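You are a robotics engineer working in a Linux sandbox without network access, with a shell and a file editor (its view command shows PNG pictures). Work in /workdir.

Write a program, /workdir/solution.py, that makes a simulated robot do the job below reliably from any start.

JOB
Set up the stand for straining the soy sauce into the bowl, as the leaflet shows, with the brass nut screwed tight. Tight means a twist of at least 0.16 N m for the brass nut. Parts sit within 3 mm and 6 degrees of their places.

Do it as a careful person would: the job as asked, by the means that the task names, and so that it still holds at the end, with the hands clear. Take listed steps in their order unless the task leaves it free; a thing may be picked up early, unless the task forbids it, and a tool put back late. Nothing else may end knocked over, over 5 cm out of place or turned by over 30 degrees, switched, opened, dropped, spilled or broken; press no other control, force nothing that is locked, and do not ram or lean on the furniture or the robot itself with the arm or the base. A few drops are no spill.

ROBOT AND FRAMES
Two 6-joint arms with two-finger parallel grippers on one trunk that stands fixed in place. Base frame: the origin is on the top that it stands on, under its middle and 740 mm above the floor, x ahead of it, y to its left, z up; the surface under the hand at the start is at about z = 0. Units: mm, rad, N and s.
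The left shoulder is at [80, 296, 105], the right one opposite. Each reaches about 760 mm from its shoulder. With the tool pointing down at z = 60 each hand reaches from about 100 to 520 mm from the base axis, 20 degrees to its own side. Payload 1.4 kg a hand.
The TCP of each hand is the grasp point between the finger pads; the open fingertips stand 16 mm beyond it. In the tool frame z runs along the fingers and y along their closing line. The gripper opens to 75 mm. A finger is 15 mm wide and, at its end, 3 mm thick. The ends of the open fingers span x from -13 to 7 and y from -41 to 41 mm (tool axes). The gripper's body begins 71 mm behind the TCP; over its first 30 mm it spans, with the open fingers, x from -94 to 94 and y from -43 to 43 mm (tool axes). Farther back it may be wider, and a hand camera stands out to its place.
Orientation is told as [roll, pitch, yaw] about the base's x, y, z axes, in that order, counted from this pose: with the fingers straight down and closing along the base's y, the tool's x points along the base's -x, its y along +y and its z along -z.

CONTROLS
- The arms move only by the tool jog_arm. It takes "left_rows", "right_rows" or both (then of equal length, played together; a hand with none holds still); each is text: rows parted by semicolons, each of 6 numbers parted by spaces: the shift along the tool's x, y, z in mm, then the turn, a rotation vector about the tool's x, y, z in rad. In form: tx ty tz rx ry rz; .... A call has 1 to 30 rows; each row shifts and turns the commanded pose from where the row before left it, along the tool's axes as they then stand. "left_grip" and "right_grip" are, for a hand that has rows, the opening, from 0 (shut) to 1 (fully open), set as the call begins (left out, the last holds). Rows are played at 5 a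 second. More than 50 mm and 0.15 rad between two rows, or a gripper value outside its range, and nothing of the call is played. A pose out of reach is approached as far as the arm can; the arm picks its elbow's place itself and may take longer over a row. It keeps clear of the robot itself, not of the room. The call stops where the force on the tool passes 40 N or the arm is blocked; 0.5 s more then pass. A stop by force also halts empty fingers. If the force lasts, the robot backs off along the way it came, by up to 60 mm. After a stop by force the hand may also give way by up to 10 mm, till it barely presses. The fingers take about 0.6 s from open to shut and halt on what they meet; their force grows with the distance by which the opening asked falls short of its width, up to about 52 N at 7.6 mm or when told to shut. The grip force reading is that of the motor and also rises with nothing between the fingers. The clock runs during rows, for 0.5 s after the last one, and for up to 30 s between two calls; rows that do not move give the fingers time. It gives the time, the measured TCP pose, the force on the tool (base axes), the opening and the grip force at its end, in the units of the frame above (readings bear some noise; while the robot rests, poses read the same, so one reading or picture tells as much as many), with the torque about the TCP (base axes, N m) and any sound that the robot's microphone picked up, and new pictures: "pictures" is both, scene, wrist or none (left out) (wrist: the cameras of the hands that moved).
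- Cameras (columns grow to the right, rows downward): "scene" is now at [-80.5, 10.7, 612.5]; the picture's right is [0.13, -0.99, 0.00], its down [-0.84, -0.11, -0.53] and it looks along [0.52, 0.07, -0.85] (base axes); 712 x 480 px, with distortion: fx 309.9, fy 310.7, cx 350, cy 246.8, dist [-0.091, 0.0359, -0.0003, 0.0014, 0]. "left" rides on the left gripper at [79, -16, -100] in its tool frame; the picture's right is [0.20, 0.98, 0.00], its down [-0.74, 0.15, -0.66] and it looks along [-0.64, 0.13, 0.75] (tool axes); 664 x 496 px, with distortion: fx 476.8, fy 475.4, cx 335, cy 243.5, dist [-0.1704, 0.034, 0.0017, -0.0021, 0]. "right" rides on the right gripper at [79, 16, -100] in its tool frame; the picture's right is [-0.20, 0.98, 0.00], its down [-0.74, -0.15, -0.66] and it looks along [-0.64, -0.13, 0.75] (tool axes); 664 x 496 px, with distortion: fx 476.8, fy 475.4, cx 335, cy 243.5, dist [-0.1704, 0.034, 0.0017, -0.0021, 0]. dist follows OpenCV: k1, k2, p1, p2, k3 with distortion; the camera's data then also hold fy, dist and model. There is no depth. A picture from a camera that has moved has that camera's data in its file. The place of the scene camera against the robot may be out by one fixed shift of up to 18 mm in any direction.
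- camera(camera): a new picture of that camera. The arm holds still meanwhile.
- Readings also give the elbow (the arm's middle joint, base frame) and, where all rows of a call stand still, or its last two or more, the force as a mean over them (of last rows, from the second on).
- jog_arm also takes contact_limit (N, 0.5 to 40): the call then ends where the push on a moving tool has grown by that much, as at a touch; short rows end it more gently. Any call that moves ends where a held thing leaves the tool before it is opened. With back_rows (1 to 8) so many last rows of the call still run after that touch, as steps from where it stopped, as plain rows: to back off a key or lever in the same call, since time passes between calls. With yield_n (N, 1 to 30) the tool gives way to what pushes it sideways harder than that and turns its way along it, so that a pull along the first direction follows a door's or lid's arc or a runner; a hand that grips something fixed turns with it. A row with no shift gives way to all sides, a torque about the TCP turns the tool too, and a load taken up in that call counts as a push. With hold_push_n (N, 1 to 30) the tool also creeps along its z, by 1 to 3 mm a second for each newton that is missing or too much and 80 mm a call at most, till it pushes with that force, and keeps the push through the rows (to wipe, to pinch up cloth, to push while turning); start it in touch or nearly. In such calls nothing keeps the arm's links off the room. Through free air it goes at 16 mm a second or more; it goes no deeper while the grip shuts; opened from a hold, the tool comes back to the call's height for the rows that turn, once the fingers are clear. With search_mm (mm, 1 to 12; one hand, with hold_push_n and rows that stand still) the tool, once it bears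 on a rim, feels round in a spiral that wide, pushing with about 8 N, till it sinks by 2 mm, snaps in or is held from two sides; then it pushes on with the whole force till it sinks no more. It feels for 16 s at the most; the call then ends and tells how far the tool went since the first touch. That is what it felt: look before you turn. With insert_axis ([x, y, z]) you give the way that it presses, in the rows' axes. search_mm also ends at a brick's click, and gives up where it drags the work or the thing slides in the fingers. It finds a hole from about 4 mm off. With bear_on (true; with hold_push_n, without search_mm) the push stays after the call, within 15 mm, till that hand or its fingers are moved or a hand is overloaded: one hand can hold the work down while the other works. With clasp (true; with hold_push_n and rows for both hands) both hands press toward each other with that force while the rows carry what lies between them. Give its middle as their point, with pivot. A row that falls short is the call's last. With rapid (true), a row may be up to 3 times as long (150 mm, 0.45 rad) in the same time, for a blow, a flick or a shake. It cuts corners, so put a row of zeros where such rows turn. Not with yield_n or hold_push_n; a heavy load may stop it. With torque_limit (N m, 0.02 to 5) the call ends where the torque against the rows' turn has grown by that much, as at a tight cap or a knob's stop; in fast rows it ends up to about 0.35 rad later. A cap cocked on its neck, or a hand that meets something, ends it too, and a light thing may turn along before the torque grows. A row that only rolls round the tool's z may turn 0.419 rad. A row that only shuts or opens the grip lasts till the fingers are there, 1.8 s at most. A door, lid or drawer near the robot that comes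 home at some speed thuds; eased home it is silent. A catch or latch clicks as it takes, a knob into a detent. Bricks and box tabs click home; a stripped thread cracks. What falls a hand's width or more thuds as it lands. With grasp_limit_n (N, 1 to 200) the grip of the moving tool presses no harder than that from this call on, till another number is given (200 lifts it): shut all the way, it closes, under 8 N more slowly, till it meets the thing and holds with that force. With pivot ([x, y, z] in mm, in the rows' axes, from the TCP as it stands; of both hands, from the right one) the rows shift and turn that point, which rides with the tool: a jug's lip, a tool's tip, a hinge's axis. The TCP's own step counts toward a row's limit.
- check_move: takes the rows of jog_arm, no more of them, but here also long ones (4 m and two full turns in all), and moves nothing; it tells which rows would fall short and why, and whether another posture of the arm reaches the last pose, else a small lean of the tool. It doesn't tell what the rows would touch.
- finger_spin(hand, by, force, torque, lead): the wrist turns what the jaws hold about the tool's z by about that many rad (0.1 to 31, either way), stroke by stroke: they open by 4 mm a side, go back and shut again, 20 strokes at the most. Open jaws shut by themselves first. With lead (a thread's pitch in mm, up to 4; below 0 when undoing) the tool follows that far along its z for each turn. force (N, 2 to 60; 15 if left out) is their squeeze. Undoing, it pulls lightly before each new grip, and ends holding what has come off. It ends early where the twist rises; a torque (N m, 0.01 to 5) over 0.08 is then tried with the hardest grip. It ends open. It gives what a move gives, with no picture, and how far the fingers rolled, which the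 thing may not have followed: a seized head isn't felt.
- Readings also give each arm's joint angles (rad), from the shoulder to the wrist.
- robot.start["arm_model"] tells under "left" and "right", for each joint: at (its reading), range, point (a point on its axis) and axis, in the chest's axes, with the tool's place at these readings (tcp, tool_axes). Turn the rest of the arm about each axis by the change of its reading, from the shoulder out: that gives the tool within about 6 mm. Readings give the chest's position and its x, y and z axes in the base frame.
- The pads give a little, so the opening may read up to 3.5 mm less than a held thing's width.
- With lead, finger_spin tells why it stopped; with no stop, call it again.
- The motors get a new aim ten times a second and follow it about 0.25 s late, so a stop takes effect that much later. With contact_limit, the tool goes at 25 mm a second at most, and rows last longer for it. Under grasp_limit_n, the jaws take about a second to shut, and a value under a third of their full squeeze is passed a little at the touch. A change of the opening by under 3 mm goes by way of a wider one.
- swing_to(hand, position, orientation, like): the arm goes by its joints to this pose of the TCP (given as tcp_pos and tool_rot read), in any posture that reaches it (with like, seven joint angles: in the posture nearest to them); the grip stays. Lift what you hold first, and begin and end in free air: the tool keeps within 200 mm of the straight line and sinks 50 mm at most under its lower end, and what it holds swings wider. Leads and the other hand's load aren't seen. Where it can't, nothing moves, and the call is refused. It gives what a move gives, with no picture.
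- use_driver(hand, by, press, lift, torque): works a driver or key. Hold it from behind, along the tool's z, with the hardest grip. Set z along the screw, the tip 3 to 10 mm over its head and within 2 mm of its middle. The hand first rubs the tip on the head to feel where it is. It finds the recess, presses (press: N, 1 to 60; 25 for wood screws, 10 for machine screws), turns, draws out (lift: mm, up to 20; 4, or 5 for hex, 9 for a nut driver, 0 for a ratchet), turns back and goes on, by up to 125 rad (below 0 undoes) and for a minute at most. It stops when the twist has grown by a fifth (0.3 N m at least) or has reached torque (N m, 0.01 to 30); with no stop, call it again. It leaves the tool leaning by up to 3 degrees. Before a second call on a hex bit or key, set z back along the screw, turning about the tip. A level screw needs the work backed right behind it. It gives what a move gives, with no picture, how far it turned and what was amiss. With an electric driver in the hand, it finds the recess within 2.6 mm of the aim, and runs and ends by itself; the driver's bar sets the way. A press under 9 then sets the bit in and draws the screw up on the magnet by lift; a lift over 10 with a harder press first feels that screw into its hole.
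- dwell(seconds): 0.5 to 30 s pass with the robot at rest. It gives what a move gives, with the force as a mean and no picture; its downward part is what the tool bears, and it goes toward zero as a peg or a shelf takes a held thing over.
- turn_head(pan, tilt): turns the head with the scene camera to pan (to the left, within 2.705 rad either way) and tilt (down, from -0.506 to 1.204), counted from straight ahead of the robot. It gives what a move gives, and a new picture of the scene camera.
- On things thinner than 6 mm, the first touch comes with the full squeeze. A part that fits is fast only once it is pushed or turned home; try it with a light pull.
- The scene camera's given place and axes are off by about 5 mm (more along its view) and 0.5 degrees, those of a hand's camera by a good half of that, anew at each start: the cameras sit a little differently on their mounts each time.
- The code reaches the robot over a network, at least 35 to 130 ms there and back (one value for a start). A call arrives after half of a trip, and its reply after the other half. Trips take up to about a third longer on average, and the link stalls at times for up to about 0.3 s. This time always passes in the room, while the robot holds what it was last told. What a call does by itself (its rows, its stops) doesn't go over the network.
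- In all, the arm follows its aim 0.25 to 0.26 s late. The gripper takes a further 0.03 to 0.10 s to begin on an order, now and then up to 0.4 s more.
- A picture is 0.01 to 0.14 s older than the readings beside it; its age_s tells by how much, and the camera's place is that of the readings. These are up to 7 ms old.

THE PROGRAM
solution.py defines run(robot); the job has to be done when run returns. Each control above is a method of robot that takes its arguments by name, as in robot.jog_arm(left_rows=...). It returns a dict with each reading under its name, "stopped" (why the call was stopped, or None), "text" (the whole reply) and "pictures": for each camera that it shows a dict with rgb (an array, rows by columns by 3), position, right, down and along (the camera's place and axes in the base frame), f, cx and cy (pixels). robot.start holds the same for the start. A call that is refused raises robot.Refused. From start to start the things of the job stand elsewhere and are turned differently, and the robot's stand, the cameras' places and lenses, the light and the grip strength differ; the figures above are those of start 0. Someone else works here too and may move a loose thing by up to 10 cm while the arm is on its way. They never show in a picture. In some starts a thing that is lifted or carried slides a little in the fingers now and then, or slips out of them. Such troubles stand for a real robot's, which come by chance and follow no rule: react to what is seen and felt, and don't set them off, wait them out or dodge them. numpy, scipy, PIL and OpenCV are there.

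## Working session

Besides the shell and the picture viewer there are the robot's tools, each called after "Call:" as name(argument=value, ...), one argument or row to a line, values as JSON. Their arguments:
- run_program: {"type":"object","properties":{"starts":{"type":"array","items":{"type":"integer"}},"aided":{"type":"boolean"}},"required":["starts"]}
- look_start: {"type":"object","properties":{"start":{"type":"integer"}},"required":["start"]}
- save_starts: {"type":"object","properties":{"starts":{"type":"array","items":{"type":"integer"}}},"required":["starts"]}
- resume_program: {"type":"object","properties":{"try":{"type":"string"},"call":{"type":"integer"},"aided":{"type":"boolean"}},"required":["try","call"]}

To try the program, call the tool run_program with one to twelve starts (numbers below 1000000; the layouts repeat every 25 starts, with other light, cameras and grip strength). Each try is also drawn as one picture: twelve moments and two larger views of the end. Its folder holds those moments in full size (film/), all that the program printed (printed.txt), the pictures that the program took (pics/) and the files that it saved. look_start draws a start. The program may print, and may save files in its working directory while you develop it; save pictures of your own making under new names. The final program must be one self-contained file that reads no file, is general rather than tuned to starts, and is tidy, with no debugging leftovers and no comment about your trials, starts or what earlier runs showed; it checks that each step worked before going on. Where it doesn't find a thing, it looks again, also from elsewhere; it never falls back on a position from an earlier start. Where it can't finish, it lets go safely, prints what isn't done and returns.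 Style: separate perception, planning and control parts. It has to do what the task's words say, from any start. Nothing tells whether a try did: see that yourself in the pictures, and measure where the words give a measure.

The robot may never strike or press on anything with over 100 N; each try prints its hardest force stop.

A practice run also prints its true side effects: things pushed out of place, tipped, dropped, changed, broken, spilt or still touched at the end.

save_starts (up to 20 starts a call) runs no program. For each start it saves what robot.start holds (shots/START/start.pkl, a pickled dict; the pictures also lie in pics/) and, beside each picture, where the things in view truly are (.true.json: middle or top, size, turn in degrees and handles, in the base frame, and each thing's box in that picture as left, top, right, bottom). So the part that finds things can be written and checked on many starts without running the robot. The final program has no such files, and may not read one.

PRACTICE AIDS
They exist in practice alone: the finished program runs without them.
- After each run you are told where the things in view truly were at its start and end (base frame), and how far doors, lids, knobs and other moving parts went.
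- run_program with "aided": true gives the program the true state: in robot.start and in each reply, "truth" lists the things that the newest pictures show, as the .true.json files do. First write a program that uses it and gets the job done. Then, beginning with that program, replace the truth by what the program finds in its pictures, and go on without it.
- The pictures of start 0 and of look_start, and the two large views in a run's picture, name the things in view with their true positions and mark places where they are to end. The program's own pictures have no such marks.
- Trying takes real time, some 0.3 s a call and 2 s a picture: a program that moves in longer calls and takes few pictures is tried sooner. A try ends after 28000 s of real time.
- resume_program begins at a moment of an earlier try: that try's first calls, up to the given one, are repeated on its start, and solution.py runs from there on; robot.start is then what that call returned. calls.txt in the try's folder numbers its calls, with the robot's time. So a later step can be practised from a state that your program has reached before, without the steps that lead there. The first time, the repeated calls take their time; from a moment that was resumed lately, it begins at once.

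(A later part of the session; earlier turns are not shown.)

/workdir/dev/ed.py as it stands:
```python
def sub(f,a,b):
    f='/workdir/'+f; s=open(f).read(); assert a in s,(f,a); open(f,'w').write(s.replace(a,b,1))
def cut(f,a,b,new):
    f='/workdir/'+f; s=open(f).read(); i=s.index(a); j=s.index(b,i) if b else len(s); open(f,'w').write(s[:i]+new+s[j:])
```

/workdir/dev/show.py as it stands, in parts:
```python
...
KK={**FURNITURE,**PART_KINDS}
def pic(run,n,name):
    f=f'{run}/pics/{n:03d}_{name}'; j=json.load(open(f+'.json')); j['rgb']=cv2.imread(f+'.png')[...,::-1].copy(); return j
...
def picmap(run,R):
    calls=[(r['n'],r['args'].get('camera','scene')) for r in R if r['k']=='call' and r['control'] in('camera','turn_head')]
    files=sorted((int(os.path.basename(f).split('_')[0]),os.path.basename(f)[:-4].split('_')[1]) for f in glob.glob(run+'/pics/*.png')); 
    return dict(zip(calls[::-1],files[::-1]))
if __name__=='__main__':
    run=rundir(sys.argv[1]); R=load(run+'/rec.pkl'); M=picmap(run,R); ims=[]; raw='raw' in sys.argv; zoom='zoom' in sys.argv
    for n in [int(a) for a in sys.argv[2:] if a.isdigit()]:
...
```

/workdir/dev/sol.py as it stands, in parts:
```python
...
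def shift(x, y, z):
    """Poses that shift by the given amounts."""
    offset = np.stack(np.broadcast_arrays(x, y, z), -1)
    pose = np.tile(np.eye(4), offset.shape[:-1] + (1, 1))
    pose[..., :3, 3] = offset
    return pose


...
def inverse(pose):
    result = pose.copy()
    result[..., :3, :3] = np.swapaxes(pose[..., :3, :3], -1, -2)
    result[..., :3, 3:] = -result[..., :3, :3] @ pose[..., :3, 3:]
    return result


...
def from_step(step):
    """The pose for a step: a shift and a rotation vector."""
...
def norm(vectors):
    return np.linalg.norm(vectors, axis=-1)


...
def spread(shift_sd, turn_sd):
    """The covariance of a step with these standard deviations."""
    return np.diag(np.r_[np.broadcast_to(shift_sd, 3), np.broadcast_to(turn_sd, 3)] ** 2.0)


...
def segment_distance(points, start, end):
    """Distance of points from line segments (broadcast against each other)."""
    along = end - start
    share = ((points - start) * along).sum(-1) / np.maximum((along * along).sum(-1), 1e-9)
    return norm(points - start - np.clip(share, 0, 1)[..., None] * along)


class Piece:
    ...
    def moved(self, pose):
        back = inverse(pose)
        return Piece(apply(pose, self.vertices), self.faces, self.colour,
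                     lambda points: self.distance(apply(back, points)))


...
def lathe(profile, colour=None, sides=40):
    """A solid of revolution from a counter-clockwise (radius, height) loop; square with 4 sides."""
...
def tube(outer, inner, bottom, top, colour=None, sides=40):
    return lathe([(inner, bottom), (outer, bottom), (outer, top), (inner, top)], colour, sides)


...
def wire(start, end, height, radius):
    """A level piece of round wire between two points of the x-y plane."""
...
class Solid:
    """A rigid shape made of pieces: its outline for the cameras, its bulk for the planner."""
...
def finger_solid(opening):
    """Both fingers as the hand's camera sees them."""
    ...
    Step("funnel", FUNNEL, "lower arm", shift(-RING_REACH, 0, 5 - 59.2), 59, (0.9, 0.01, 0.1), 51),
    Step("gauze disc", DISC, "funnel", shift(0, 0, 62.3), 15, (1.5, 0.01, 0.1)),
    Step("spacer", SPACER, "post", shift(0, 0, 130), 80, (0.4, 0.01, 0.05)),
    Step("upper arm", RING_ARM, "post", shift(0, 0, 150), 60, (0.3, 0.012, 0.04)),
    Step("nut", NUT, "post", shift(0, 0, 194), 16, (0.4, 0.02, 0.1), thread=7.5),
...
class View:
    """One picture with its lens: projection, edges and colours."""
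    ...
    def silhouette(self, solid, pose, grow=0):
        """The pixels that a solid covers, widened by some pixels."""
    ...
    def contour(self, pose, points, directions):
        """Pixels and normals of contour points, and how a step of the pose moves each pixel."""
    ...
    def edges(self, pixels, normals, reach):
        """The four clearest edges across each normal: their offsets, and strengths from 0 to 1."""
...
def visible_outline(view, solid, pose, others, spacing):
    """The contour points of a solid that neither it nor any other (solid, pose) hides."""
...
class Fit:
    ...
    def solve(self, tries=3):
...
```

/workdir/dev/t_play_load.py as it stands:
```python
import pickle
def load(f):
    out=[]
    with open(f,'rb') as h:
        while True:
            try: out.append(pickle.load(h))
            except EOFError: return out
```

```bash
cd /workdir/dev; cat > refit.py <<'E'
from show import *
from scipy.spatial import cKDTree
def handle(p):
    half=np.array([(28,p['y0']),(p['x1'],p['y0']),(p['x2'],p['y2']),(p['x3'],p['y2']),(p['x4'],p['y4'])]); loop=np.vstack([half,half[::-1]*(1,-1)])
    return [wire(a,b,p['hz'],p['hr']) for a,b in zip(loop,loop[1:])]
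MODELS={
'cup':(dict(r0=24.3,z1=26.1,r1=29.1,z2=44.3,r2=26.8,z3=29,r3=23.6,r4=23.4,z4=1.5,r5=20.6,y0=1.5,x1=43,x2=57,y2=9.3,x3=77,x4=84.5,y4=1.5,hz=42,hr=1.1),
  lambda p:Solid(lathe([(p['r5'],0),(p['r0'],0),(p['r0'],p['z1']),(p['r1'],p['z1']),(p['r1'],p['z2']),(p['r2'],p['z2']),(p['r2'],p['z3']),(p['r3'],p['z3']),(p['r4'],p['z4']),(p['r5'],p['z4'])]),tube(20,0,.2,.4),*handle(p))),
'basket':(dict(r0=24.9,r1=24.9,z1=33.6,r2=22.4,r3=22.4,z3=2.5),lambda p:Solid(lathe([(0,0),(p['r0'],0),(p['r1'],p['z1']),(p['r2'],p['z1']),(p['r3'],p['z3']),(0,p['z3'])]))),
'nut':(dict(ri=4.3,rb=8.9,z1=5.1,r=14.9,rt=14.9,z2=16.9),lambda p:Solid(lathe([(p['ri'],0),(p['rb'],0),(p['rb'],p['z1']),(p['r'],p['z1']),(p['rt'],p['z2']),(p['ri'],p['z2'])],None,32))),
'funnel':(dict(r0=5.9,z0=27.3,r1=24.4,z1=51.4,z2=59.2,r2=29,z3=77.4,r3=26.7,z4=62.3,r4=23.6,r5=23.2,z5=52,r6=3,z6=28),lambda p:Solid(lathe([(3,0),(p['r0'],0),(p['r0'],p['z0']),(p['r1'],p['z1']),(p['r1'],p['z2']),(p['r2'],p['z2']),(p['r2'],p['z3']),(p['r3'],p['z3']),(p['r3'],p['z4']),(p['r4'],p['z4']),(p['r5'],p['z5']),(p['r6'],p['z6'])]))),
'gauze disc':(dict(r0=25.2,r1=21.4,z0=3.2,z1=1.5,r2=3,z2=17.8,r3=6.8,z3=30.3),lambda p:Solid(tube(p['r0'],p['r1'],0,p['z0']),lathe([(0,1),(p['r1'],1),(p['r1'],p['z1']),(p['r2'],p['z1']),(p['r2'],18),(0,18)]),lathe([(0,p['z2']),(p['r3'],p['z2']),(p['r3'],p['z3']),(0,p['z3'])],None,20))),
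'spacer':(dict(r0=12,r1=7.4,z=20),lambda p:Solid(tube(p['r0'],p['r1'],0,p['z'],None,4))),
'upper arm':(dict(r0=13,r1=7.3,z=44,R0=33.2,R1=25.3,t=5,w=8.9,L=105),lambda p:Solid(tube(p['r0'],p['r1'],0,p['z'],None,4),tube(p['R0'],p['R1'],0,p['t']).moved(shift(-p['L'],0,0)),box((-74,-p['w'],0),(-12,p['w'],p['t']-.01)))),
'bowl':(dict(r0=32.9,r1=39.3,r2=42.8,r3=45.6,r4=48.2,z4=41.7,r5=44.9,r6=42.8,r7=39.5,r8=34.3,z9=5.2,b0=35.5,b1=38.55),lambda p:Solid(lathe([(0,0),(p['r0'],0),(p['r1'],7),(p['r2'],14),(p['r3'],24),(p['r4'],p['z4']),(p['r5'],p['z4']),(p['r6'],24),(p['r7'],14.5),(p['r8'],8),(26,p['z9']),(0,p['z9'])]),lathe([(46.3,p['b0']),(47.4,p['b0']),(47.85,p['b1']),(46.7,p['b1'])]))),
}
def gather(name,limit=14):
    G=[]
    for run in sorted(glob.glob('/workdir/runs/02[4-9]_*'))[:8]:
        R=load(run+'/rec.pkl'); M=picmap(run,R); last={r['pic']:r for r in R if r['k']=='reg' and name in r['verdict']}; groups=[]
        for key,r in last.items():
            P=dict(r['bodies'])[name]; C=inverse(r['cam'])@P
            if key[1]=='scene' or r['verdict'][name]<.5 or norm(C[:3,3])>300: continue
            rel=[inverse(t)@P for t,_ in r['tools'].values()]; held=min(norm(x[:3,3]) for x in rel)<70
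            side=list(r['tools'])[np.argmin([norm(x[:3,3]) for x in rel])]
            tag=('held',max(c['n'] for c in R if c['k']=='call' and c['n']<key[0] and (side+'_rows' in c['args'] or c['args'].get('hand')==side))) if held else ('free',)
            if groups and groups[-1][0]==tag and norm((groups[-1][1][-1][2]-P)[:3,3])<7:
                if all(r['cam'][:3,2]@o[1]['cam'][:3,2]<.95 for o in groups[-1][1]) and len(groups[-1][1])<4: groups[-1][1].append((M[key],r,P))
            else: groups.append((tag,[(M[key],r,P)]))
        groups=[g for t,g in groups if len(g)>1]; G+=[(run,groups[i]) for i in np.unique(np.linspace(0,len(groups)-1,min(len(groups),4)).astype(int))]
    out=[]
    for run,g in G[:24]:
        vs=[]
        for k,r,P in g:
            v=View(pic(run,*k)); C=inverse(r['cam'])
            for s,(t,o) in r['tools'].items(): v.covered|=v.silhouette(finger_solid(o),C@t,3)
            v.covered[415:]=True; v.rgb=v.picture=None
            vs.append([v,C,[(KK[n].solid,C@p) for n,p in r['bodies'] if n!=name and KK[n].width],np.zeros(7)])
        out.append([g[-1][2],vs])
    return out
name=sys.argv[1].replace('_',' '); p0,make=MODELS[name]; keys=list(p0); th0=np.array(list(p0.values()),float); th=th0.copy(); G=gather(name); K=len(th)
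print(name,len(G),'groups',sum(len(g[1]) for g in G),'views')
for width in (2.5,2,1.5,1.5,1,1,.8,.8,.7,.7):
    S=make(dict(zip(keys,th))); dV=[]
    for i in range(K):
        V=make(dict(zip(keys,th+1e-3*np.eye(K)[i]))).vertices; dV.append((V[cKDTree(V).query(S.vertices)[1]]-S.vertices)/1e-3)
    dV=np.stack(dV,-1); H=np.eye(K)/1.5**2; b=-(th-th0)/1.5**2; keep=[]; sup=[]
    A,B=S.vertices[S.edges[:,0]],S.vertices[S.edges[:,1]]
    for g in G:
        n=K+6+7*len(g[1]); N=np.zeros((n,n)); y=np.zeros(n); N[K:K+6,K:K+6]=np.linalg.inv(spread(5,.1))
        for j,(v,C,oth,e) in enumerate(g[1]):
            pose=C@g[0]@from_step(e[:6]); sl=slice(K+6+7*j,K+13+7*j); W=np.diag(np.array([.3,.3,.3,.003,.003,.003,.08])**-2); N[sl,sl]+=W; y[sl]-=W@e
            P,T,O=visible_outline(v,S,pose,oth,5)
            if len(P)<10: continue
            ei=segment_distance(P[:,None],A,B).argmin(1); t=(norm(P-A[ei])/norm(B-A)[ei])[:,None,None]; dP=dV[S.edges[ei,0]]*(1-t)+dV[S.edges[ei,1]]*t
            px,nr,mo=v.contour(pose,P+e[6]*O,T); s6=(mo*nr[...,None]).sum(1); J=np.zeros((len(P),n)); J[:,:K]=np.einsum('pa,pak->pk',s6[:,:3],dP); J[:,K:K+6]=s6; J[:,sl]=np.c_[s6,(s6[:,:3]*O).sum(1)]
            off,st=v.edges(px,nr,int(2.5*width+2)); lk=st*np.exp(-.5*(off/width)**2); sh=lk/(lk.sum(1,keepdims=True)+.15); sup.append(np.minimum(2*lk.max(1),1).mean())
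            N+=J.T@(J*sh.sum(1)[:,None])/width**2; y+=J.T@(sh*off).sum(1)/width**2
        X=np.linalg.solve(N[K:,K:],np.c_[N[K:,:K],y[K:]]); H+=N[:K,:K]-N[:K,K:]@X[:,:K]; b+=y[:K]-N[:K,K:]@X[:,K]; keep.append(X)
    d=np.linalg.solve(H,b)*1.3; th+=d
    for g,X in zip(G,keep):
        u=X[:,K]*1.3-X[:,:K]@d; g[0]=g[0]@from_step(u[:6])
        for j,w in enumerate(g[1]): w[3]=w[3]+u[6+7*j:13+7*j]
print('support',np.mean(sup).round(3),' '.join(f'{k}={x:.2f}({x-x0:+.1f}±{s:.2f})' for k,x,x0,s in zip(keys,th,th0,np.sqrt(np.diag(np.linalg.inv(H))))))
E
(for k in cup nut funnel upper_arm; do python3 refit.py $k; done > /tmp/a.txt 2>&1 &  for k in basket gauze_disc spacer bowl; do python3 refit.py $k; done > /tmp/b.txt 2>&1; wait); cat /tmp/a.txt /tmp/b.txt
```

```text
cup 21 groups 48 views
support 0.706 r0=24.33(+0.0±0.02) z1=25.14(-1.0±0.02) r1=28.24(-0.9±0.02) z2=43.47(-0.8±0.03) r2=26.94(+0.1±0.02) z3=27.86(-1.1±0.04) r3=23.96(+0.4±0.02) r4=24.62(+1.2±0.02) z4=-0.07(-1.6±0.03) r5=20.83(+0.2±0.02) y0=1.33(-0.2±0.01) x1=44.73(+1.7±0.05) x2=56.23(-0.8±0.06) y2=8.98(-0.3±0.02) x3=78.45(+1.4±0.08) x4=83.81(-0.7±0.08) y4=1.23(-0.3±0.11) hz=41.23(-0.8±0.04) hr=0.56(-0.5±0.01)
nut 21 groups 54 views
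support 0.726 ri=4.10(-0.2±0.04) rb=8.86(-0.0±0.03) z1=5.12(+0.0±0.02) r=14.63(-0.3±0.04) rt=14.12(-0.8±0.03) z2=16.82(-0.1±0.04)
funnel 18 groups 52 views
support 0.741 r0=5.98(+0.1±0.02) z0=27.13(-0.2±0.07) r1=24.51(+0.1±0.02) z1=50.98(-0.4±0.07) z2=58.92(-0.3±0.07) r2=28.97(-0.0±0.02) z3=77.18(-0.2±0.07) r3=26.84(+0.1±0.02) z4=62.20(-0.1±0.08) r4=23.67(+0.1±0.03) r5=23.76(+0.6±0.03) z5=51.19(-0.8±0.08) r6=5.22(+2.2±0.14) z6=28.85(+0.9±0.94)
upper arm 22 groups 57 views
support 0.817 r0=12.86(-0.1±0.01) r1=7.25(-0.1±0.04) z=43.84(-0.2±0.04) R0=33.02(-0.2±0.02) R1=26.09(+0.8±0.02) t=5.60(+0.6±0.03) w=8.75(-0.1±0.01) L=105.43(+0.4±0.05)
basket 20 groups 47 views
support 0.874 r0=24.70(-0.2±0.03) r1=25.10(+0.2±0.02) z1=33.74(+0.1±0.04) r2=22.80(+0.4±0.03) r3=23.12(+0.7±0.07) z3=2.63(+0.1±0.20)
gauze disc 24 groups 65 views
support 0.78 r0=25.08(-0.1±0.02) r1=21.46(+0.1±0.02) z0=3.37(+0.2±0.02) z1=1.73(+0.2±0.03) r2=2.93(-0.1±0.02) z2=17.53(-0.3±0.03) r3=6.56(-0.2±0.02) z3=30.10(-0.2±0.03)
spacer 21 groups 54 views
support 0.857 r0=11.85(-0.1±0.02) r1=7.45(+0.1±0.03) z=19.74(-0.3±0.04)
bowl 19 groups 51 views
support 0.793 r0=32.22(-0.7±0.10) r1=38.79(-0.5±0.07) r2=42.47(-0.3±0.04) r3=45.25(-0.4±0.03) r4=48.24(+0.0±0.01) z4=42.28(+0.6±0.08) r5=45.35(+0.4±0.02) r6=42.81(+0.0±1.50) r7=39.50(+0.0±1.50) r8=34.30(+0.0±1.50) z9=5.20(+0.0±1.50) b0=36.14(+0.6±0.08) b1=39.07(+0.5±0.08)
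```

```bash
cd /workdir; for s in 107 124 108 109 112 101; do echo "== $s"; grep -E "=====|SETBACK|SEEK|SETDOWN|NO VIEW|SOUND|RELOCATE.*True" runs/024_start$s/log.txt | grep -v "torque grew" | cut -c1-110 | sed 's/\] /]/' | tr '\n' ';' | cut -c1-2200; echo; grep -c WIGGLE runs/024_start$s/log.txt; done
```

```text
== 107
[27 74s]===== bowl;[84 199s]===== post;[95 221s]SETBACK the left arm was stopped: stopped in row 6 (left hand): the held thing left the tool; the co;[99 225s]SEEKSEAT post;[103 240s]SEEKSEAT -> False [ 28.3 163.2 -20.1  -0.7  -0.6  -0.4];[151 328s]===== lower arm;[194 401s]===== funnel;[238 483s]===== gauze disc;[275 548s]===== spacer;[316 612s]===== upper arm;[327 636s]SETDOWN [372.7 278.2   8. ] tilt 0.00;[348 675s]SETBACK it has moved too far in the fingers;[351 680s]SETDOWN [374. 288.   8.] tilt 0.00;[363 698s]SEEKSEAT upper arm;[367 710s]SEEKSEAT -> False [ -34.2  222.6 -145.3    3.4   28.5   46.6];[410 778s]===== nut;[414 792s]SETBACK it is not where it was;[414 792s]SEEKSEAT nut;[418 802s]SEEKSEAT -> False [-171.   121.5 -205.1  843.6   14.4    0. ];[613 1296s]===== cup;[655 1373s]===== basket;

2
== 124
[25 61s]===== bowl;[89 180s]===== post;[124 239s]===== lower arm;[139 270s]SETDOWN [142.2  -3.3   0. ] tilt 0.00;[194 366s]===== funnel;[237 453s]===== gauze disc;[280 542s]===== spacer;[323 617s]===== upper arm;[367 696s]RELOCATE upper arm True [-0.1 -0.   0.   0.8  0.1  0.2];[373 702s]===== nut;[388 758s]SETDOWN [274.5 129.5  13.1] tilt 0.61;[397 774s]SETBACK the right arm was stopped: a row fell short;[400 777s]SETBACK no way was found to hold it;[400 777s]SETBACK no way was found to hold it;[400 777s]SETBACK no way was found to hold it;[400 777s]SETBACK no way was found to hold it;[400 777s]SETBACK no way was found to hold it;[400 777s]SETBACK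 no way was found to hold it;[400 777s]SETBACK no way was found to hold it;[400 777s]SETBACK the nut could not be fitted;

3
== 108
[25 64s]===== bowl;[73 164s]===== post;[119 242s]===== lower arm;[130 265s]SETDOWN [184.9 -77.    0. ] tilt 0.00;[185 357s]===== funnel;[241 475s]===== gauze disc;[285 562s]===== spacer;[323 630s]===== upper arm;[368 708s]===== nut;[571 1188s]===== cup;[602 1254s]RELOCATE cup True [ 0.   0.1  0.   0.5  0.4 -9.2];[767 1633s]RELOCATE cup True [-1.  -0.4 -0.7 -6.3 29.4  5.7];[832 1790s]SETBACK it would not go onto its seat;[872 1872s]===== basket;

38
== 109
[25 62s]===== bowl;[78 169s]===== post;[106 223s]RELOCATE post True [  2.2   0.5  -2.8   2.5 -14.    0.9];[123 249s]===== lower arm;[169 328s]===== funnel;[187 376s]NO VIEWPOINT [327.1 -21.8 161.2];[187 376s]NO VIEWPOINT [327.1 -21.8 161.2];[201 398s]===== gauze disc;[248 490s]===== spacer;[297 574s]===== upper arm;[334 634s]===== nut;[524 1092s]===== cup;[563 1159s]===== basket;

2
== 112
[25 67s]===== bowl;[83 189s]===== post;[132 277s]===== lower arm;[144 302s]SETDOWN [363.  224.9   8. ] tilt 0.00;[201 401s]===== funnel;[239 469s]===== gauze disc;[280 555s]===== spacer;[321 626s]===== upper arm;[361 700s]===== nut;[571 1178s]===== cup;[581 1202s]SETDOWN [ 354.  -251.5    8. ] tilt 0.00;[847 1748s]SETBACK it would not go onto its seat;[864 1784s]RELOCATE cup True [  3.9   0.6  -0.3  -7.9 -15.6   1.3];[903 1873s]RELOCATE cup True [ -1.1  -2.6   2.3 -59.   10.3   1.6];[909 1886s]RELOCATE cup True [  0.8  -0.4   2.   -7.4 -29.8   1.6];[1100 2314s]SETBACK it would not go onto its seat;[1104 2328s]SETDOWN [ 354.8 -245.2    8. ] tilt 0.00;[1112 2340s]SEEKSEAT cup;[1116 2360s]SEEKSEAT -> False [ 219.3   16.1 -144.     0.7  -42.8 -788.3];[1159 2455s]===== basket;

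64
== 101
[26 66s]===== bowl;[48 121s]SETBACK it is not where it was;[48 121s]SEEKSEAT bowl;[52 139s]SEEKSEAT -> False [ 121.6 -327.4  -10.2   46.4  -68.4    0. ];[89 217s]===== post;[140 309s]===== lower arm;[196 407s]===== funnel;[213 441s]RELOCATE funnel True [-0.1  0.2  0.   1.5  3.1 -2.4];[234 474s]===== gauze disc;[278 565s]===== spacer;[319 635s]===== upper arm;[330 657s]SETDOWN [436.7 345.8   8. ] tilt 0.00;[378 731s]===== nut;[581 1240s]===== cup;[585 1255s]SETBACK it is not where it was;[585 1255s]SEEKSEAT cup;[590 1275s]SEEKSEAT -> False [  206.8  -103.   -142.4   -31.8   244.1 -2829.6];[599 1306s]SETBACK it is not where it was;[599 1306s]SEEKSEAT cup;[603 1327s]SEEKSEAT -> False [  209.1  -103.3  -141.8   170.3    43.5 -1022.2];[646 1416s]===== basket;

5
```

```bash
cd /workdir/dev; python3 - <<'E'
from ed import *
sub('dev/refit.py',"H=np.eye(K)/1.5**2; b=-(th-th0)/1.5**2;","sd=np.array([.002 if k in sys.argv[2:] else 1.5 for k in keys]); H=np.diag(sd**-2); b=-(th-th0)/sd**2;")
sub('dev/refit.py',"(2.5,2,1.5,1.5,1,1,.8,.8,.7,.7)","(1.5,1.2,1,1,.8,.8,.7,.7,.6,.6,.6)")
sub('dev/refit.py',"tube(20,0,.2,.4),","")
sub('dev/refit.py',"lathe([(p['r5'],0),(p['r0'],0)","lathe([(0,0),(p['r0'],0)")
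sub('dev/refit.py',"(p['r5'],p['z4'])])","(p['r5'],p['z4']),(p['r5'],.3),(0,.3)])")
E
python3 refit.py cup hr z1 & python3 refit.py cup hr z1 r1 r2 z2; wait; grep -h "opening.*0.0 ->" ../runs/024_start109/log.txt | cut -c1-60 | awk '{print $7}' | uniq | tr '\n' ' '
```

```text
cup 21 groups 48 views
support 0.689 r0=24.34(+0.0±0.02) z1=26.10(-0.0±0.00) r1=28.96(-0.1±0.01) z2=44.52(+0.2±0.02) r2=26.77(-0.0±0.02) z3=29.02(+0.0±0.03) r3=23.71(+0.1±0.02) r4=24.22(+0.8±0.02) z4=0.65(-0.8±0.03) r5=21.18(+0.6±0.01) y0=1.50(+0.0±0.01) x1=45.25(+2.2±0.05) x2=56.77(-0.2±0.05) y2=9.08(-0.2±0.02) x3=78.63(+1.6±0.07) x4=84.00(-0.5±0.08) y4=1.17(-0.3±0.12) hz=42.17(+0.2±0.03) hr=1.10(-0.0±0.00)
cup 21 groups 48 views
support 0.69 r0=24.40(+0.1±0.02) z1=26.10(-0.0±0.00) r1=29.10(-0.0±0.00) z2=44.30(+0.0±0.00) r2=26.80(-0.0±0.00) z3=28.89(-0.1±0.02) r3=23.74(+0.1±0.01) r4=24.21(+0.8±0.01) z4=0.71(-0.8±0.03) r5=21.17(+0.6±0.01) y0=1.51(+0.0±0.01) x1=45.23(+2.2±0.04) x2=56.79(-0.2±0.05) y2=9.10(-0.2±0.02) x3=78.52(+1.5±0.06) x4=84.06(-0.4±0.06) y4=1.43(-0.1±0.09) hz=42.05(+0.1±0.02) hr=1.10(-0.0±0.00)
3.9 14.1 25.3 57.7 12.9 23.5 25.4 29.3 28.7 28.9 29.1 29.2 29.0 28.7 28.5 28.6 29.0 29.3 29.2 28.8 28.5 28.6 28.7 29.2 29.0 28.6 28.7 28.9 29.1 29.2 28.8 29.1 28.5 56.7 49.0 
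```

```bash
cd /workdir; grep -v "  reg" runs/024_start112/log.txt | cut -c1-150 | awk '/===== cup/{f=1} /DONE cup/{f=0} f' | grep -v -E "trim|SLIP|swoop" | sed -n '1,48p'; echo; awk '/^\[58[0-9] |^\[59[0-9] |^\[60[0-9] /' runs/024_start101/log.txt | grep -v SLIP | cut -c1-200
```

```text
[571 1178s] ===== cup
[572 1188s] opening right 75.0 -> 74.9 0.0
[573 1193s] travel right 2 [-0.12, -0.17, 2.28, 1.37, 0.17, 0.43] short [-6.  -2.2 -0.7 -9.7  1.4  0.4]
[575 1196s] glide right [ -7.4  11.3 -26.7] err [ 0.3  0.  -0.   0.5 -6.9 -5.6] F [3.5, -2.6, 0.7] 74.9
[577 1198s] glide right [ -5.6   3.3 -18.1] err [-0.6  0.6  0.2  1.4 -0.7 -7.8] F [0.7, -1.8, 3.3] 74.9
[579 1200s] opening right 0.0 -> 57.0 28.2
[580 1202s] glide right [ 0.  0. 30.] err [ 0.6  0.3  1.1 -2.3  2.8  0.9] F [-0.9, -1.6, -2.8] 57.0
[581 1202s] hold cup True tcp [-4.   1.  35.5] z [-0.34, 0.12, -0.93] | off [ 226.9 -168.4 -116.8] [-13.9  -7.3] yaw 1249
[581 1202s] SETDOWN [ 354.  -251.5    8. ] tilt 0.00
[583 1212s] travel right 3 [0.49, 0.21, 1.92, 1.17, -0.36, -1.38] short [ 4.9 -3.6 -0.1  5.2  2.   5.1]
[584 1212s] hold cup True tcp [-4.   1.  35.4] z [-0.33, 0.12, -0.94] | off [ 226.9   17.6 -113.4] [0.9 1.9] yaw -2619
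[585 1214s] glide right [ -1.7   0.7 -22.7] err [-0.5  1.   0.1 -1.9  4.5 11.7] F [-0.2, -0.2, 1.2] 57.0
[586 1216s] glide right [ 0.5 -1.  -7.6] err [-0.5  0.3  1.2  3.  -2.4 -1.7] F [-1.0, 0.8, 2.6] 57.0
[588 1218s] opening right 75.0 -> 74.8 0.0
[589 1220s] glide right [-2.9 17.3 46.8] err [ 0.7 -0.9  0.9  2.  -3.1 -2.7] F [0.4, -1.0, -2.5] 74.8
[591 1222s] opening right 75.0 -> 74.8 0.0
[592 1224s] travel right 3 [0.85, 0.01, 2.32, 0.91, -0.78, -1.54] short [  1.5  -1.8  -2.6   0.5   2.4 -10.3]
[594 1227s] glide right [ 16.5 -12.9 -21. ] err [ 0.1  0.1 -0.5 -8.4 -0.1  6. ] F [-1.0, 1.2, 3.7] 74.8
[596 1229s] glide right [ 10.5 -10.  -13.2] err [ 1.6  0.1  0.2 -1.1  4.7  2.6] F [-0.5, 1.0, 2.2] 74.8
[602 1236s] opening right 0.0 -> 56.9 29.8
[603 1237s] glide right [ 0.  0. 30.] err [-1.  -2.1  1.1 -3.2 -2.9 -0.7] F [-0.9, 0.1, -4.0] 56.9
[604 1237s] hold cup True tcp [ 2.1  0.7 41.2] z [-0.67, -0.18, -0.72] | off [ 229.1   13.  -111.8] [ 14.3 -15. ] yaw -2629
[607 1255s] travel right 3 [0.41, 0.22, 1.48, 1.34, 0.74, 1.7] short [ -1.5   1.1   1.1 -10.4  -6.2  -4.4]
[608 1255s] hold cup True tcp [ 2.   0.7 40.6] z [-0.68, -0.19, -0.71] | off [-1.7 -1.5 41.7] [ -3.6 -19.6] yaw 20
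[609 1258s] opening left 75.0 -> 74.5 0.0
[610 1263s] travel left 2 [-0.34, -0.25, 2.46, -0.15, -1.0, -1.13] short [-3.7 -0.9 -7.5 -9.6 -4.3 -0.2]
[610 1263s] aim left [337.2 -24.8 174.1] dir [0.79, -0.55, -0.27] range 219
[611 1263s] hold cup True tcp [ 1.6  0.5 38.1] z [-0.7, -0.2, -0.69] | off [-2.2 -1.9 43.1] [-36.3 -36.5] yaw 7
[613 1272s] travel left 2 [-1.02, -0.41, 2.89, -0.73, 0.25, 1.85] short [ 7.4  4.  -2.7  7.2 -2.8 14.2]
[613 1272s] aim left [337.2 -24.8 174.1] dir [0.09, -0.99, -0.09] range 220
[614 1272s] hold cup True tcp [ 1.   0.4 38.8] z [-0.7, -0.2, -0.69] | off [-2.4 -3.  41.6] [-36.3 -21.4] yaw 6
[614 1272s] LINEUP (0, 0)
[617 1276s] hold cup True tcp [ 2.   1.  40.7] z [-0.67, -0.19, -0.71] | off [-3.3 -1.4 33.7] [36.8  3. ] yaw 29
[620 1281s] hold cup True tcp [-0.9  0.4 45.3] z [-0.61, -0.16, -0.77] | off [-1.5 -0.7 28.5] [87.6 29.8] yaw -0
[623 1286s] hold cup True tcp [ 3.2  1.4 38.3] z [-0.72, -0.2, -0.66] | off [ 1.9  0.9 35. ] [-156.6  -45. ] yaw -15
[626 1292s] hold cup True tcp [ 2.6  1.4 42.3] z [-0.7, -0.19, -0.68] | off [-1.4  0.8 25.9] [31.1  4.3] yaw 14
[629 1297s] hold cup True tcp [ 2.   1.2 41. ] z [-0.68, -0.19, -0.71] | off [-1.3  0.2 20. ] [35.  -3.9] yaw 1
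[630 1303s] glide right [  0.4   0.5 -20.9] err [-0.6  1.4  3.5 13.3 -0.6  4.1] F [0.9, -1.3, 4.8] 56.9
[632 1303s] hold cup True tcp [ 2.4  1.2 38.6] z [-0.71, -0.19, -0.67] | off [ 3.7 -0.2  5.3] [-39.3   6.2] yaw 30
[634 1312s] WIGGLE 2.5 [  0.6   1.8  -0.3  48.  -11.4 -27.9]
[636 1312s] hold cup True tcp [ 2.5  1.3 38.9] z [-0.69, -0.18, -0.7] | off [-2.  -0.1  4.3] [48.7  6.6] yaw 4
[638 1321s] WIGGLE 4.5 [ -0.3  -1.2   0.  -42.3  -7.4   3.1]
[640 1321s] hold cup True tcp [ 2.1  1.1 38.3] z [-0.71, -0.2, -0.68] | off [1.5 0.5 4.6] [-17.8  -9.8] yaw -6
[642 1330s] WIGGLE 7.0 [-1.   1.7 -0.  26.7  3.3 18.6]
[644 1330s] hold cup True tcp [ 2.3  1.2 38.3] z [-0.71, -0.2, -0.68] | off [-0.6  0.2  4.5] [10.1 -7.4] yaw 11
[645 1334s] glide right [ 0.2  0.1 -5.4] err [ 0.5  0.6  5.7 13.6 -6.4  6.3] F [3.9, -1.1, 4.5] 56.9
[647 1334s] hold cup True tcp [ 2.8  1.3 38.6] z [-0.71, -0.19, -0.68] | off [-1.3  0.3  4.4] [15.  -4.3] yaw 24
[649 1343s] WIGGLE 4.5 [ -0.4  -0.2   0.3  -5.3   1.4 -17.4]

[580 1240s] glide left [-41.9 -11.1  25. ] err [ 0.7  0.2  1.8  0.3 -5.6 13.8] F [0.9, 1.0, -3.8] 47.9
[581 1240s]   reg (581, 'left') [ 0.7  0.2 -0.1  0.2  0.3  0.1] 0.7s nut:0.75 upper a:0.81 
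[581 1240s] seat nut True [-0.5 -0.2  0.2  7.  -2.7  0. ]
[581 1240s]   reg (581, 'left') [ 0.  -0.1  0.1  0.1  0.  -0.1] 0.1s nut:0.77 
[581 1240s] DONE nut real 1691s
[581 1240s] CHECKPOINT nut 581
[581 1240s] ===== cup
[582 1250s] travel left 2 [0.0, -0.6, 1.45, 0.7, 0.0, 0.0] short [ 1.4  3.9  2.  -0.8 -1.6  4.5]
[583 1251s] opening right 75.0 -> 75.0 0.1
[584 1255s] travel right 2 [1.0, -0.37, 2.27, 1.02, -0.32, 1.4] short [-18.8   8.5  -4.1   2.   17.6  17.7]
[585 1255s]   reg (585, 'right') [ 0.4  1.4  1.2  0.2 -4.9 -1.7] 0.8s blue bo:0.75 basket:0.75 cup:0.34 
[585 1255s] SETBACK it is not where it was
[585 1255s] SEEKSEAT cup
[586 1259s] travel right 3 [0.73, -0.23, 2.03, 0.43, 0.42, 1.45] short [-10.3   0.3   0.1  -2.1   2.7  -6.1]
[586 1259s] aim right [328.3  68.2 156.6] dir [0.68, 0.21, -0.7] range 226
[587 1259s]   reg (587, 'right') [ 0.1 -0.4 -0.2  1.5 -0.7 -0.7] 1.5s base:0.76 green b:0.82 blue bo:0.87 bowl:0.73 spacer:0.74 gauze d:0.53 lower a:0.74 upper a:0.73 funnel:0.53 
[587 1259s] RELOCATE cup False [0. 0. 0. 0. 0. 0.]
[587 1259s] note cup [ 219.4 -136.    27.1] tilt 0.19
[589 1275s] travel left 2 [0.07, 0.09, 2.04, 1.17, -1.29, -1.55] short [  1.3 -13.5  -0.8 -22.8  -4.5  -3.4]
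[589 1275s] aim left [328.3  68.2 156.6] dir [-0.26, -0.55, -0.79] range 221
[590 1275s]   reg (590, 'left') [-1.3  0.4  0.1  1.9  1.7  1. ] 1.9s base:0.66 blue bo:0.86 bowl:0.69 gauze d:0.66 basket:0.69 lower a:0.86 upper a:0.83 funnel:0.65 
[590 1275s] RELOCATE cup False [0. 0. 0. 0. 0. 0.]
[590 1275s] note cup [ 219.4 -136.    27.1] tilt 0.19
[590 1275s] SEEKSEAT -> False [  206.8  -103.   -142.4   -31.8   244.1 -2829.6]
[591 1284s] travel right 2 [0.02, -0.54, 2.28, 1.31, 0.67, 0.68] short [-6.4 -1.1  1.7  5.5 -2.5  0.9]
[591 1284s] aim right [ 219.4 -136.    27.1] dir [0.41, 0.05, -0.91] range 273
[592 1284s]   reg (592, 'right') [ 0.3 -0.1 -0.  -1.6  1.4 -2.7] 0.8s base:0.70 blue bo:0.94 bowl:0.83 
[592 1284s] note cup [ 217.6 -141.8   26.3] tilt 0.15
[592 1284s]   reg (592, 'right') [-0.  -0.1 -0.  -0.  -0.   0.1] 0.3s cup:0.66 
[592 1284s] confirm cup 1.05 True
[593 1292s] travel right 2 [0.0, -0.6, 1.45, 0.7, 0.0, 0.0] short [23.  -2.5 -6.3 13.9 -9.7 -8.2]
[594 1293s] opening left 75.0 -> 75.0 0.1
[596 1304s] travel left 3 [-1.15, 0.04, 2.23, -0.04, -0.22, 0.38] short [-1.8  5.6 -1.2 12.3  0.4  0.7]
[597 1304s]   reg (597, 'left') [ 1.7 -1.4 -0.8 -1.3  1.2 -0.3] 0.9s blue bo:0.96 cup:0.47 
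[598 1306s] glide left [ -1.7 -24.5 -18.7] err [-0.8 -1.3  1.3 -7.5  3.5  4. ] F [-2.2, 4.8, -0.1] 75.0
[598 1306s] trim 0 err [-0.8 -1.3  1.3] [-7.5  3.5  4. ] bias [-1.8 -0.7 -3.5  0.3 -1.7  0.7] f [0.83, 1.01, 0.97, 0.65, 1.35, 0.91]
[599 1306s]   reg (599, 'left') [ 0.1  0.1 -0.  -0.   0.1  1.2] 0.8s blue bo:0.88 cup:0.44 
[599 1306s] SETBACK it is not where it was
[599 1306s] SEEKSEAT cup
[600 1313s] travel left 3 [-0.18, -0.38, 2.08, 0.86, -0.77, -1.01] short [ 4.   3.4  5.7 -7.7 -0.7 -3.4]
[600 1313s] aim left [327.7  66.9 156.8] dir [0.69, -0.21, -0.69] range 229
[601 1313s]   reg (601, 'left') [-1.   1.   0.7  3.9  2.7  1.7] 2.9s base:0.85 green b:0.81 blue bo:0.84 bowl:0.67 spacer:0.82 gauze d:0.83 basket:0.74 lower a:0.89 upper a:0.69 funnel:0.68 
[601 1313s] RELOCATE cup False [ 0. -0.  0.  0.  0.  0.]
[601 1313s] note cup [ 217.4 -142.3   27.2] tilt 0.19
[602 1327s] travel right 2 [0.43, 0.24, 1.67, 0.81, 1.13, 0.94] short [-15.4  -2.1   5.9 -24.7   4.    8. ]
[602 1327s] aim right [327.7  66.9 156.8] dir [0.29, 0.58, -0.76] range 223
[603 1327s]   reg (603, 'right') [ 0.5  2.  -0.  -2.4  1.7  1.5] 1.7s base:0.71 green b:0.86 bowl:0.73 gauze d:0.50 lower a:0.84 upper a:0.72 funnel:0.67 
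[603 1327s] RELOCATE cup False [0. 0. 0. 0. 0. 0.]
[603 1327s] note cup [ 217.4 -142.3   27.2] tilt 0.19
[603 1327s] SEEKSEAT -> False [  209.1  -103.3  -141.8   170.3    43.5 -1022.2]
[604 1337s] travel left 3 [-1.03, -0.27, 2.07, 0.61, -0.41, -1.58] short [-1.  -0.4 -2.2 -1.7  2.   1. ]
[604 1337s] aim left [ 217.4 -142.3   27.2] dir [0.51, -0.28, -0.81] range 341
[605 1337s]   reg (605, 'left') [-0.7  0.7  0.8 -2.1  0.8 -0.8] 0.3s blue bo:0.89 basket:0.69 
[605 1337s] note cup [ 216.1 -141.    27.9] tilt 0.15
[605 1337s]   reg (605, 'left') [ 0. -0.  0.  0. -0.  0.] 0.2s cup:0.67 
[605 1337s] confirm cup 0.96 True
[606 1345s] travel right 2 [0.0, -0.6, 1.45, 0.7, 0.0, 0.0] short [18.3 -0.8 -0.1 17.8 -7.3 -6.5]
[607 1346s] opening left 75.0 -> 75.0 0.0
[608 1351s] travel left 2 [-1.16, 0.02, 2.25, -0.06, -0.22, 0.38] short [ 1.3  0.6  0.5 -0.8 -5.4  4.9]
[609 1351s]   reg (609, 'left') [0.5 0.1 0.  1.9 0.6 0.8] 1.0s blue bo:0.95 cup:0.61 
```

```bash
cd /workdir; f(){ awk -v a=$2 -v b=$3 '{n=substr($1,2)+0} n>=a&&n<=b' runs/$1/log.txt | grep -v -E "SLIP|trim" | cut -c1-${4:-190}; }; f 024_start107 85 110; echo; f 024_start107 336 351; echo;  f 024_start107 411 422
```

```text
[85 206s] travel right 2 [0.0, -0.6, 1.45, 0.7, 0.0, 0.0] short [-5.2  0.9  2.4 -2.3 -1.7 -1.7]
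[86 207s] opening left 32.0 -> 32.4 0.0
[87 211s] travel left 2 [-0.31, -0.47, 2.29, 0.18, 0.28, -0.11] short [ 1.1 -6.6  4.5 -1.1 -0.5 -6.9]
[88 211s]   reg (88, 'left') [-1.9  0.2  0.1 -1.3 -3.3 -4.9] 1.3s post:0.68 
[89 213s] glide left [ 26.    2.3 -12.8] err [-1.   0.7 -1.9  4.8  0.1 -5.4] F [-4.9, 0.6, -3.0] 32.4
[90 213s]   reg (90, 'left') [-0.1 -0.7 -0.4  1.8 -0.8  0.6] 0.7s post:0.84 
[91 216s] glide left [19.3 -0.4 -5.3] err [-0.1  0.8 -0.3  0.1 -0.8 -0.9] F [-4.5, -0.6, -2.3] 32.4
[92 216s]   reg (92, 'left') [-0.4 -0.3 -0.2 -0.   0.2 -0.1] 0.9s post:0.93 
[93 218s] opening left 0.0 -> 13.6 25.8
[94 220s] STOPPED stopped in row 6 (left hand): the held thing left the tool; the commanded pose is now the measured one
[95 221s] SETBACK the left arm was stopped: stopped in row 6 (left hand): the held thing left the tool; the commanded pose is now the measured one
[96 222s] opening left 0.0 -> 0.1 21.8
[98 224s] opening left 32.0 -> 31.8 0.1
[99 225s] glide left [-46.6   0.3  18.2] err [ 0.3  1.1  1.7 -1.  -6.4  2.8] F [3.1, 0.5, 2.9] 31.8
[99 225s] note post [458.2 230.4  85. ] tilt 0.00
[99 225s] SEEKSEAT post
[100 230s] travel left 2 [0.01, -0.21, 2.42, 0.33, -0.93, -0.82] short [ 4.3 -2.3 -5.  -6.5 -6.4  3.4]
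[100 230s] aim left [430.   67.2  33. ] dir [0.77, -0.26, -0.58] range 297
[101 230s]   reg (101, 'left') [-0.2  0.  -0.2  0.1  1.2 -1. ] 1.6s base:0.73 blue bo:0.85 bowl:0.83 
[101 230s] RELOCATE post False [0. 0. 0. 0. 0. 0.]
[101 230s] note post [458.2 230.4  85. ] tilt 0.00
[102 240s] travel right 2 [0.32, 0.58, 1.57, 0.67, 1.06, 0.49] short [  0.8 -15.8  25.6   6.8  -1.7 -13.3]
[102 240s] aim right [430.   67.2  33. ] dir [0.55, 0.62, -0.56] range 233
[103 240s]   reg (103, 'right') [ 1.   0.5 -0.3  0.2  1.5 -0.4] 1.3s base:0.81 green b:0.79 blue bo:1.00 bowl:0.78 
[103 240s] RELOCATE post False [-0.  0.  0.  0.  0.  0.]
[103 240s] note post [458.2 230.4  85. ] tilt 0.00
[103 240s] SEEKSEAT -> False [ 28.3 163.2 -20.1  -0.7  -0.6  -0.4]
[104 249s] travel left 2 [0.36, -0.45, 2.13, 0.91, -0.77, -0.97] short [4.6 0.1 2.1 8.7 6.9 1.5]
[104 249s] aim left [458.2 230.4  85. ] dir [0.71, 0.15, -0.69] range 328
[105 249s]   reg (105, 'left') [ 0.3 -0.2 -0.1 -1.8  0.5  0.1] 0.7s base:0.66 green b:0.86 lower a:0.87 
[105 249s] note post [453.2 232.9  92.2] tilt 0.01
[105 249s]   reg (105, 'left') [ 0.  0. -0. -0. -0. -0.] 0.1s post:0.82 
[105 249s] confirm post 0.96 True
[106 256s] travel right 2 [0.0, -0.6, 1.45, 0.7, 0.0, 0.0] short [ -3.8   6.5 -22.   14.7   5.8  -3.4]
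[107 257s] opening left 32.0 -> 31.8 0.0
[108 261s] travel left 2 [-0.31, -0.51, 2.4, 0.0, 0.29, -0.08] short [-8.2  0.9  5.3 -9.8  7.4  0.9]
[109 261s]   reg (109, 'left') [-1.2 -0.6 -0.1  0.5 -2.2 -2. ] 1.4s post:0.73 
[110 263s] glide left [25.8 -0.5 -8.7] err [ 0.7  2.6 -0.1 11.4 -5.   7.4] F [-4.2, 1.1, -3.5] 31.8

[336 657s]   reg (336, 'left') [-0.6  0.7  0.1  0.4  1.9  1.3] 1.3s base:0.77 green b:0.83 bowl:0.78 nut:0.49 upper a:0.75 
[337 660s] opening left 44.0 -> 44.6 0.0
[338 664s] travel left 2 [0.05, -0.54, 2.61, 0.25, -0.21, 0.24] short [-4.8  5.2 -1.  -1.7  6.2 -7.1]
[339 664s]   reg (339, 'left') [-0.7 -0.6 -0.3 -1.7  1.8  2.3] 1.3s base:0.78 green b:0.85 upper a:0.71 
[340 666s] glide left [ 22.5  -5.2 -19.4] err [ 0.2  0.4  1.2  3.4 -2.3  3.5] F [0.1, 1.3, 3.3] 44.6
[341 666s]   reg (341, 'left') [ 0.1 -0.3 -0.3 -1.4  1.5 -0.7] 0.6s base:0.76 green b:0.88 upper a:0.80 
[342 669s] glide left [ 14.5  -4.3 -14.4] err [-0.5  0.2 -0.1 -1.   0.8 -1.1] F [-4.9, 1.2, -0.9] 44.6
[343 669s]   reg (343, 'left') [-0.1 -0.5 -1.3  0.5 -0.1 -1.1] 1.1s base:0.85 green b:0.84 upper a:0.63 
[346 673s] opening left 0.0 -> 25.5 26.0
[347 675s] glide left [ 0.  0. 30.] err [ 1.8 -0.1  0.9 -1.8 -1.6  3.8] F [0.2, 0.5, -4.8] 25.0
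[348 675s]   reg (348, 'left') [ 0.2  0.2 -0.2 -1.8 -1.1  0.8] 0.7s base:0.74 green b:0.82 upper a:0.19  held [ 0. -0.  0.  0.  0.  0.]
[348 675s] RELOCATE upper arm False [0. 0. 0. 0. 0. 0.]
[348 675s] hold upper arm False tcp [-3.2 -0.  31.1] z [0.74, -0.0, -0.67] | off [ -54.2  212.5 -131.5] [ 21.7 -13.2] yaw -273
[348 675s] SETBACK it has moved too far in the fingers
[349 677s] opening left 0.0 -> 24.8 27.0
[350 677s]   reg (350, 'left') [-0.2 -0.4 -0.1  0.1  0.9  0.2] 1.1s base:0.72 green b:0.84 upper a:0.14  held [ 0. -0. -0.  0.  0. -0.]
[350 677s] RELOCATE upper arm False [-0.  0. -0.  0.  0.  0.]
[350 677s] hold upper arm False tcp [-3.2 -0.  31.1] z [0.74, -0.0, -0.67] | off [ -55.2  212.4 -131.9] [ 25.7 -12.6] yaw -272
[351 680s] glide left [0. 0. 0.] err [-0.1 -0.6  0.3 -1.8  2.   0.7] F [0.6, 1.1, -4.7] 24.8
[351 680s] SETDOWN [374. 288.   8.] tilt 0.00

[411 786s] travel right 2 [0.0, -0.6, 1.45, 0.7, 0.0, 0.0] short [  1.7   5.6 -18.7  -3.8  12.5  10. ]
[412 787s] opening left 47.4 -> 47.8 0.2
[413 792s] travel left 3 [-0.15, -0.31, 2.35, 0.96, -0.6, 1.38] short [-13.8 -11.    9.8 -19.    1.2  -9.1]
[414 792s]   reg (414, 'left') [-1.1  0.7  0.7  2.1 -1.7 -1.4] 1.5s base:0.72 green b:0.94 bowl:0.64 nut:0.42 basket:0.78 cup:0.73 funnel:0.86 
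[414 792s] SETBACK it is not where it was
[414 792s] SEEKSEAT nut
[415 798s] travel right 2 [0.67, -0.17, 2.07, 0.06, 0.2, 1.49] short [  1.8 -11.4  21.8 -17.5 -11.1  20. ]
[415 798s] aim right [428.7  68.7 220.4] dir [0.91, 0.09, -0.41] range 214
[416 798s]   reg (416, 'right') [-0.1 -0.2  0.4 -2.1  0.7 -3.9] 1.5s base:0.85 post:0.68 gauze d:0.78 lower a:0.85 upper a:0.79 funnel:0.97 
[416 798s] RELOCATE nut False [ 0. -0.  0.  0.  0.  0.]
[416 798s] note nut [258.8 179.9  14.4] tilt 0.84
[417 802s] travel right 2 [0.32, 0.46, 1.21, 0.92, 1.16, 0.6] short [ 2.9  3.2 14.2 -2.  -0.8 -9.3]
[417 802s] aim right [428.7  68.7 220.4] dir [0.59, 0.69, -0.41] range 217
[418 802s]   reg (418, 'right') [ 0.7 -0.4  0.   1.1 -0.2 -1.9] 1.1s base:0.88 green b:0.96 post:0.71 lower a:0.84 upper a:0.85 funnel:0.81 
[418 802s] RELOCATE nut False [ 0. -0.  0.  0.  0.  0.]
[418 802s] note nut [258.8 179.9  14.4] tilt 0.84
[418 802s] SEEKSEAT -> False [-171.   121.5 -205.1  843.6   14.4    0. ]
[419 810s] travel left 3 [0.32, -0.25, 2.45, 1.05, -0.78, -0.27] short [ 6.3 -3.   1.5 -0.4  0.6  4.5]
[419 810s] aim left [258.8 179.9  14.4] dir [0.57, -0.15, -0.81] range 220
[420 810s]   reg (420, 'left') [-0.2  0.3  0.5 -2.8  0.4  2. ] 1.0s base:0.59 bowl:0.87 lower a:0.88 funnel:0.65 
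[420 810s] note nut [260.9 178.4  11.1] tilt 0.82
[420 810s]   reg (420, 'left') [ 0. -0. -0. -0.  0. -0.] 0.1s nut:0.82 
[420 810s] confirm nut 1.18 True
[421 818s] travel right 2 [0.0, -0.6, 1.45, 0.7, 0.0, 0.0] short [-18.1   5.4 -35.6  13.8  23.9   2.4]
[422 819s] opening left 47.4 -> 47.8 0.0
```

```bash
cd /workdir/dev; python3 show.py 024_start107 343 348 350 414; cp ../view/m1.png ../view/m2.png; python3 show.py 024_start112 611 619 620 623
```

```text
(no output)
```

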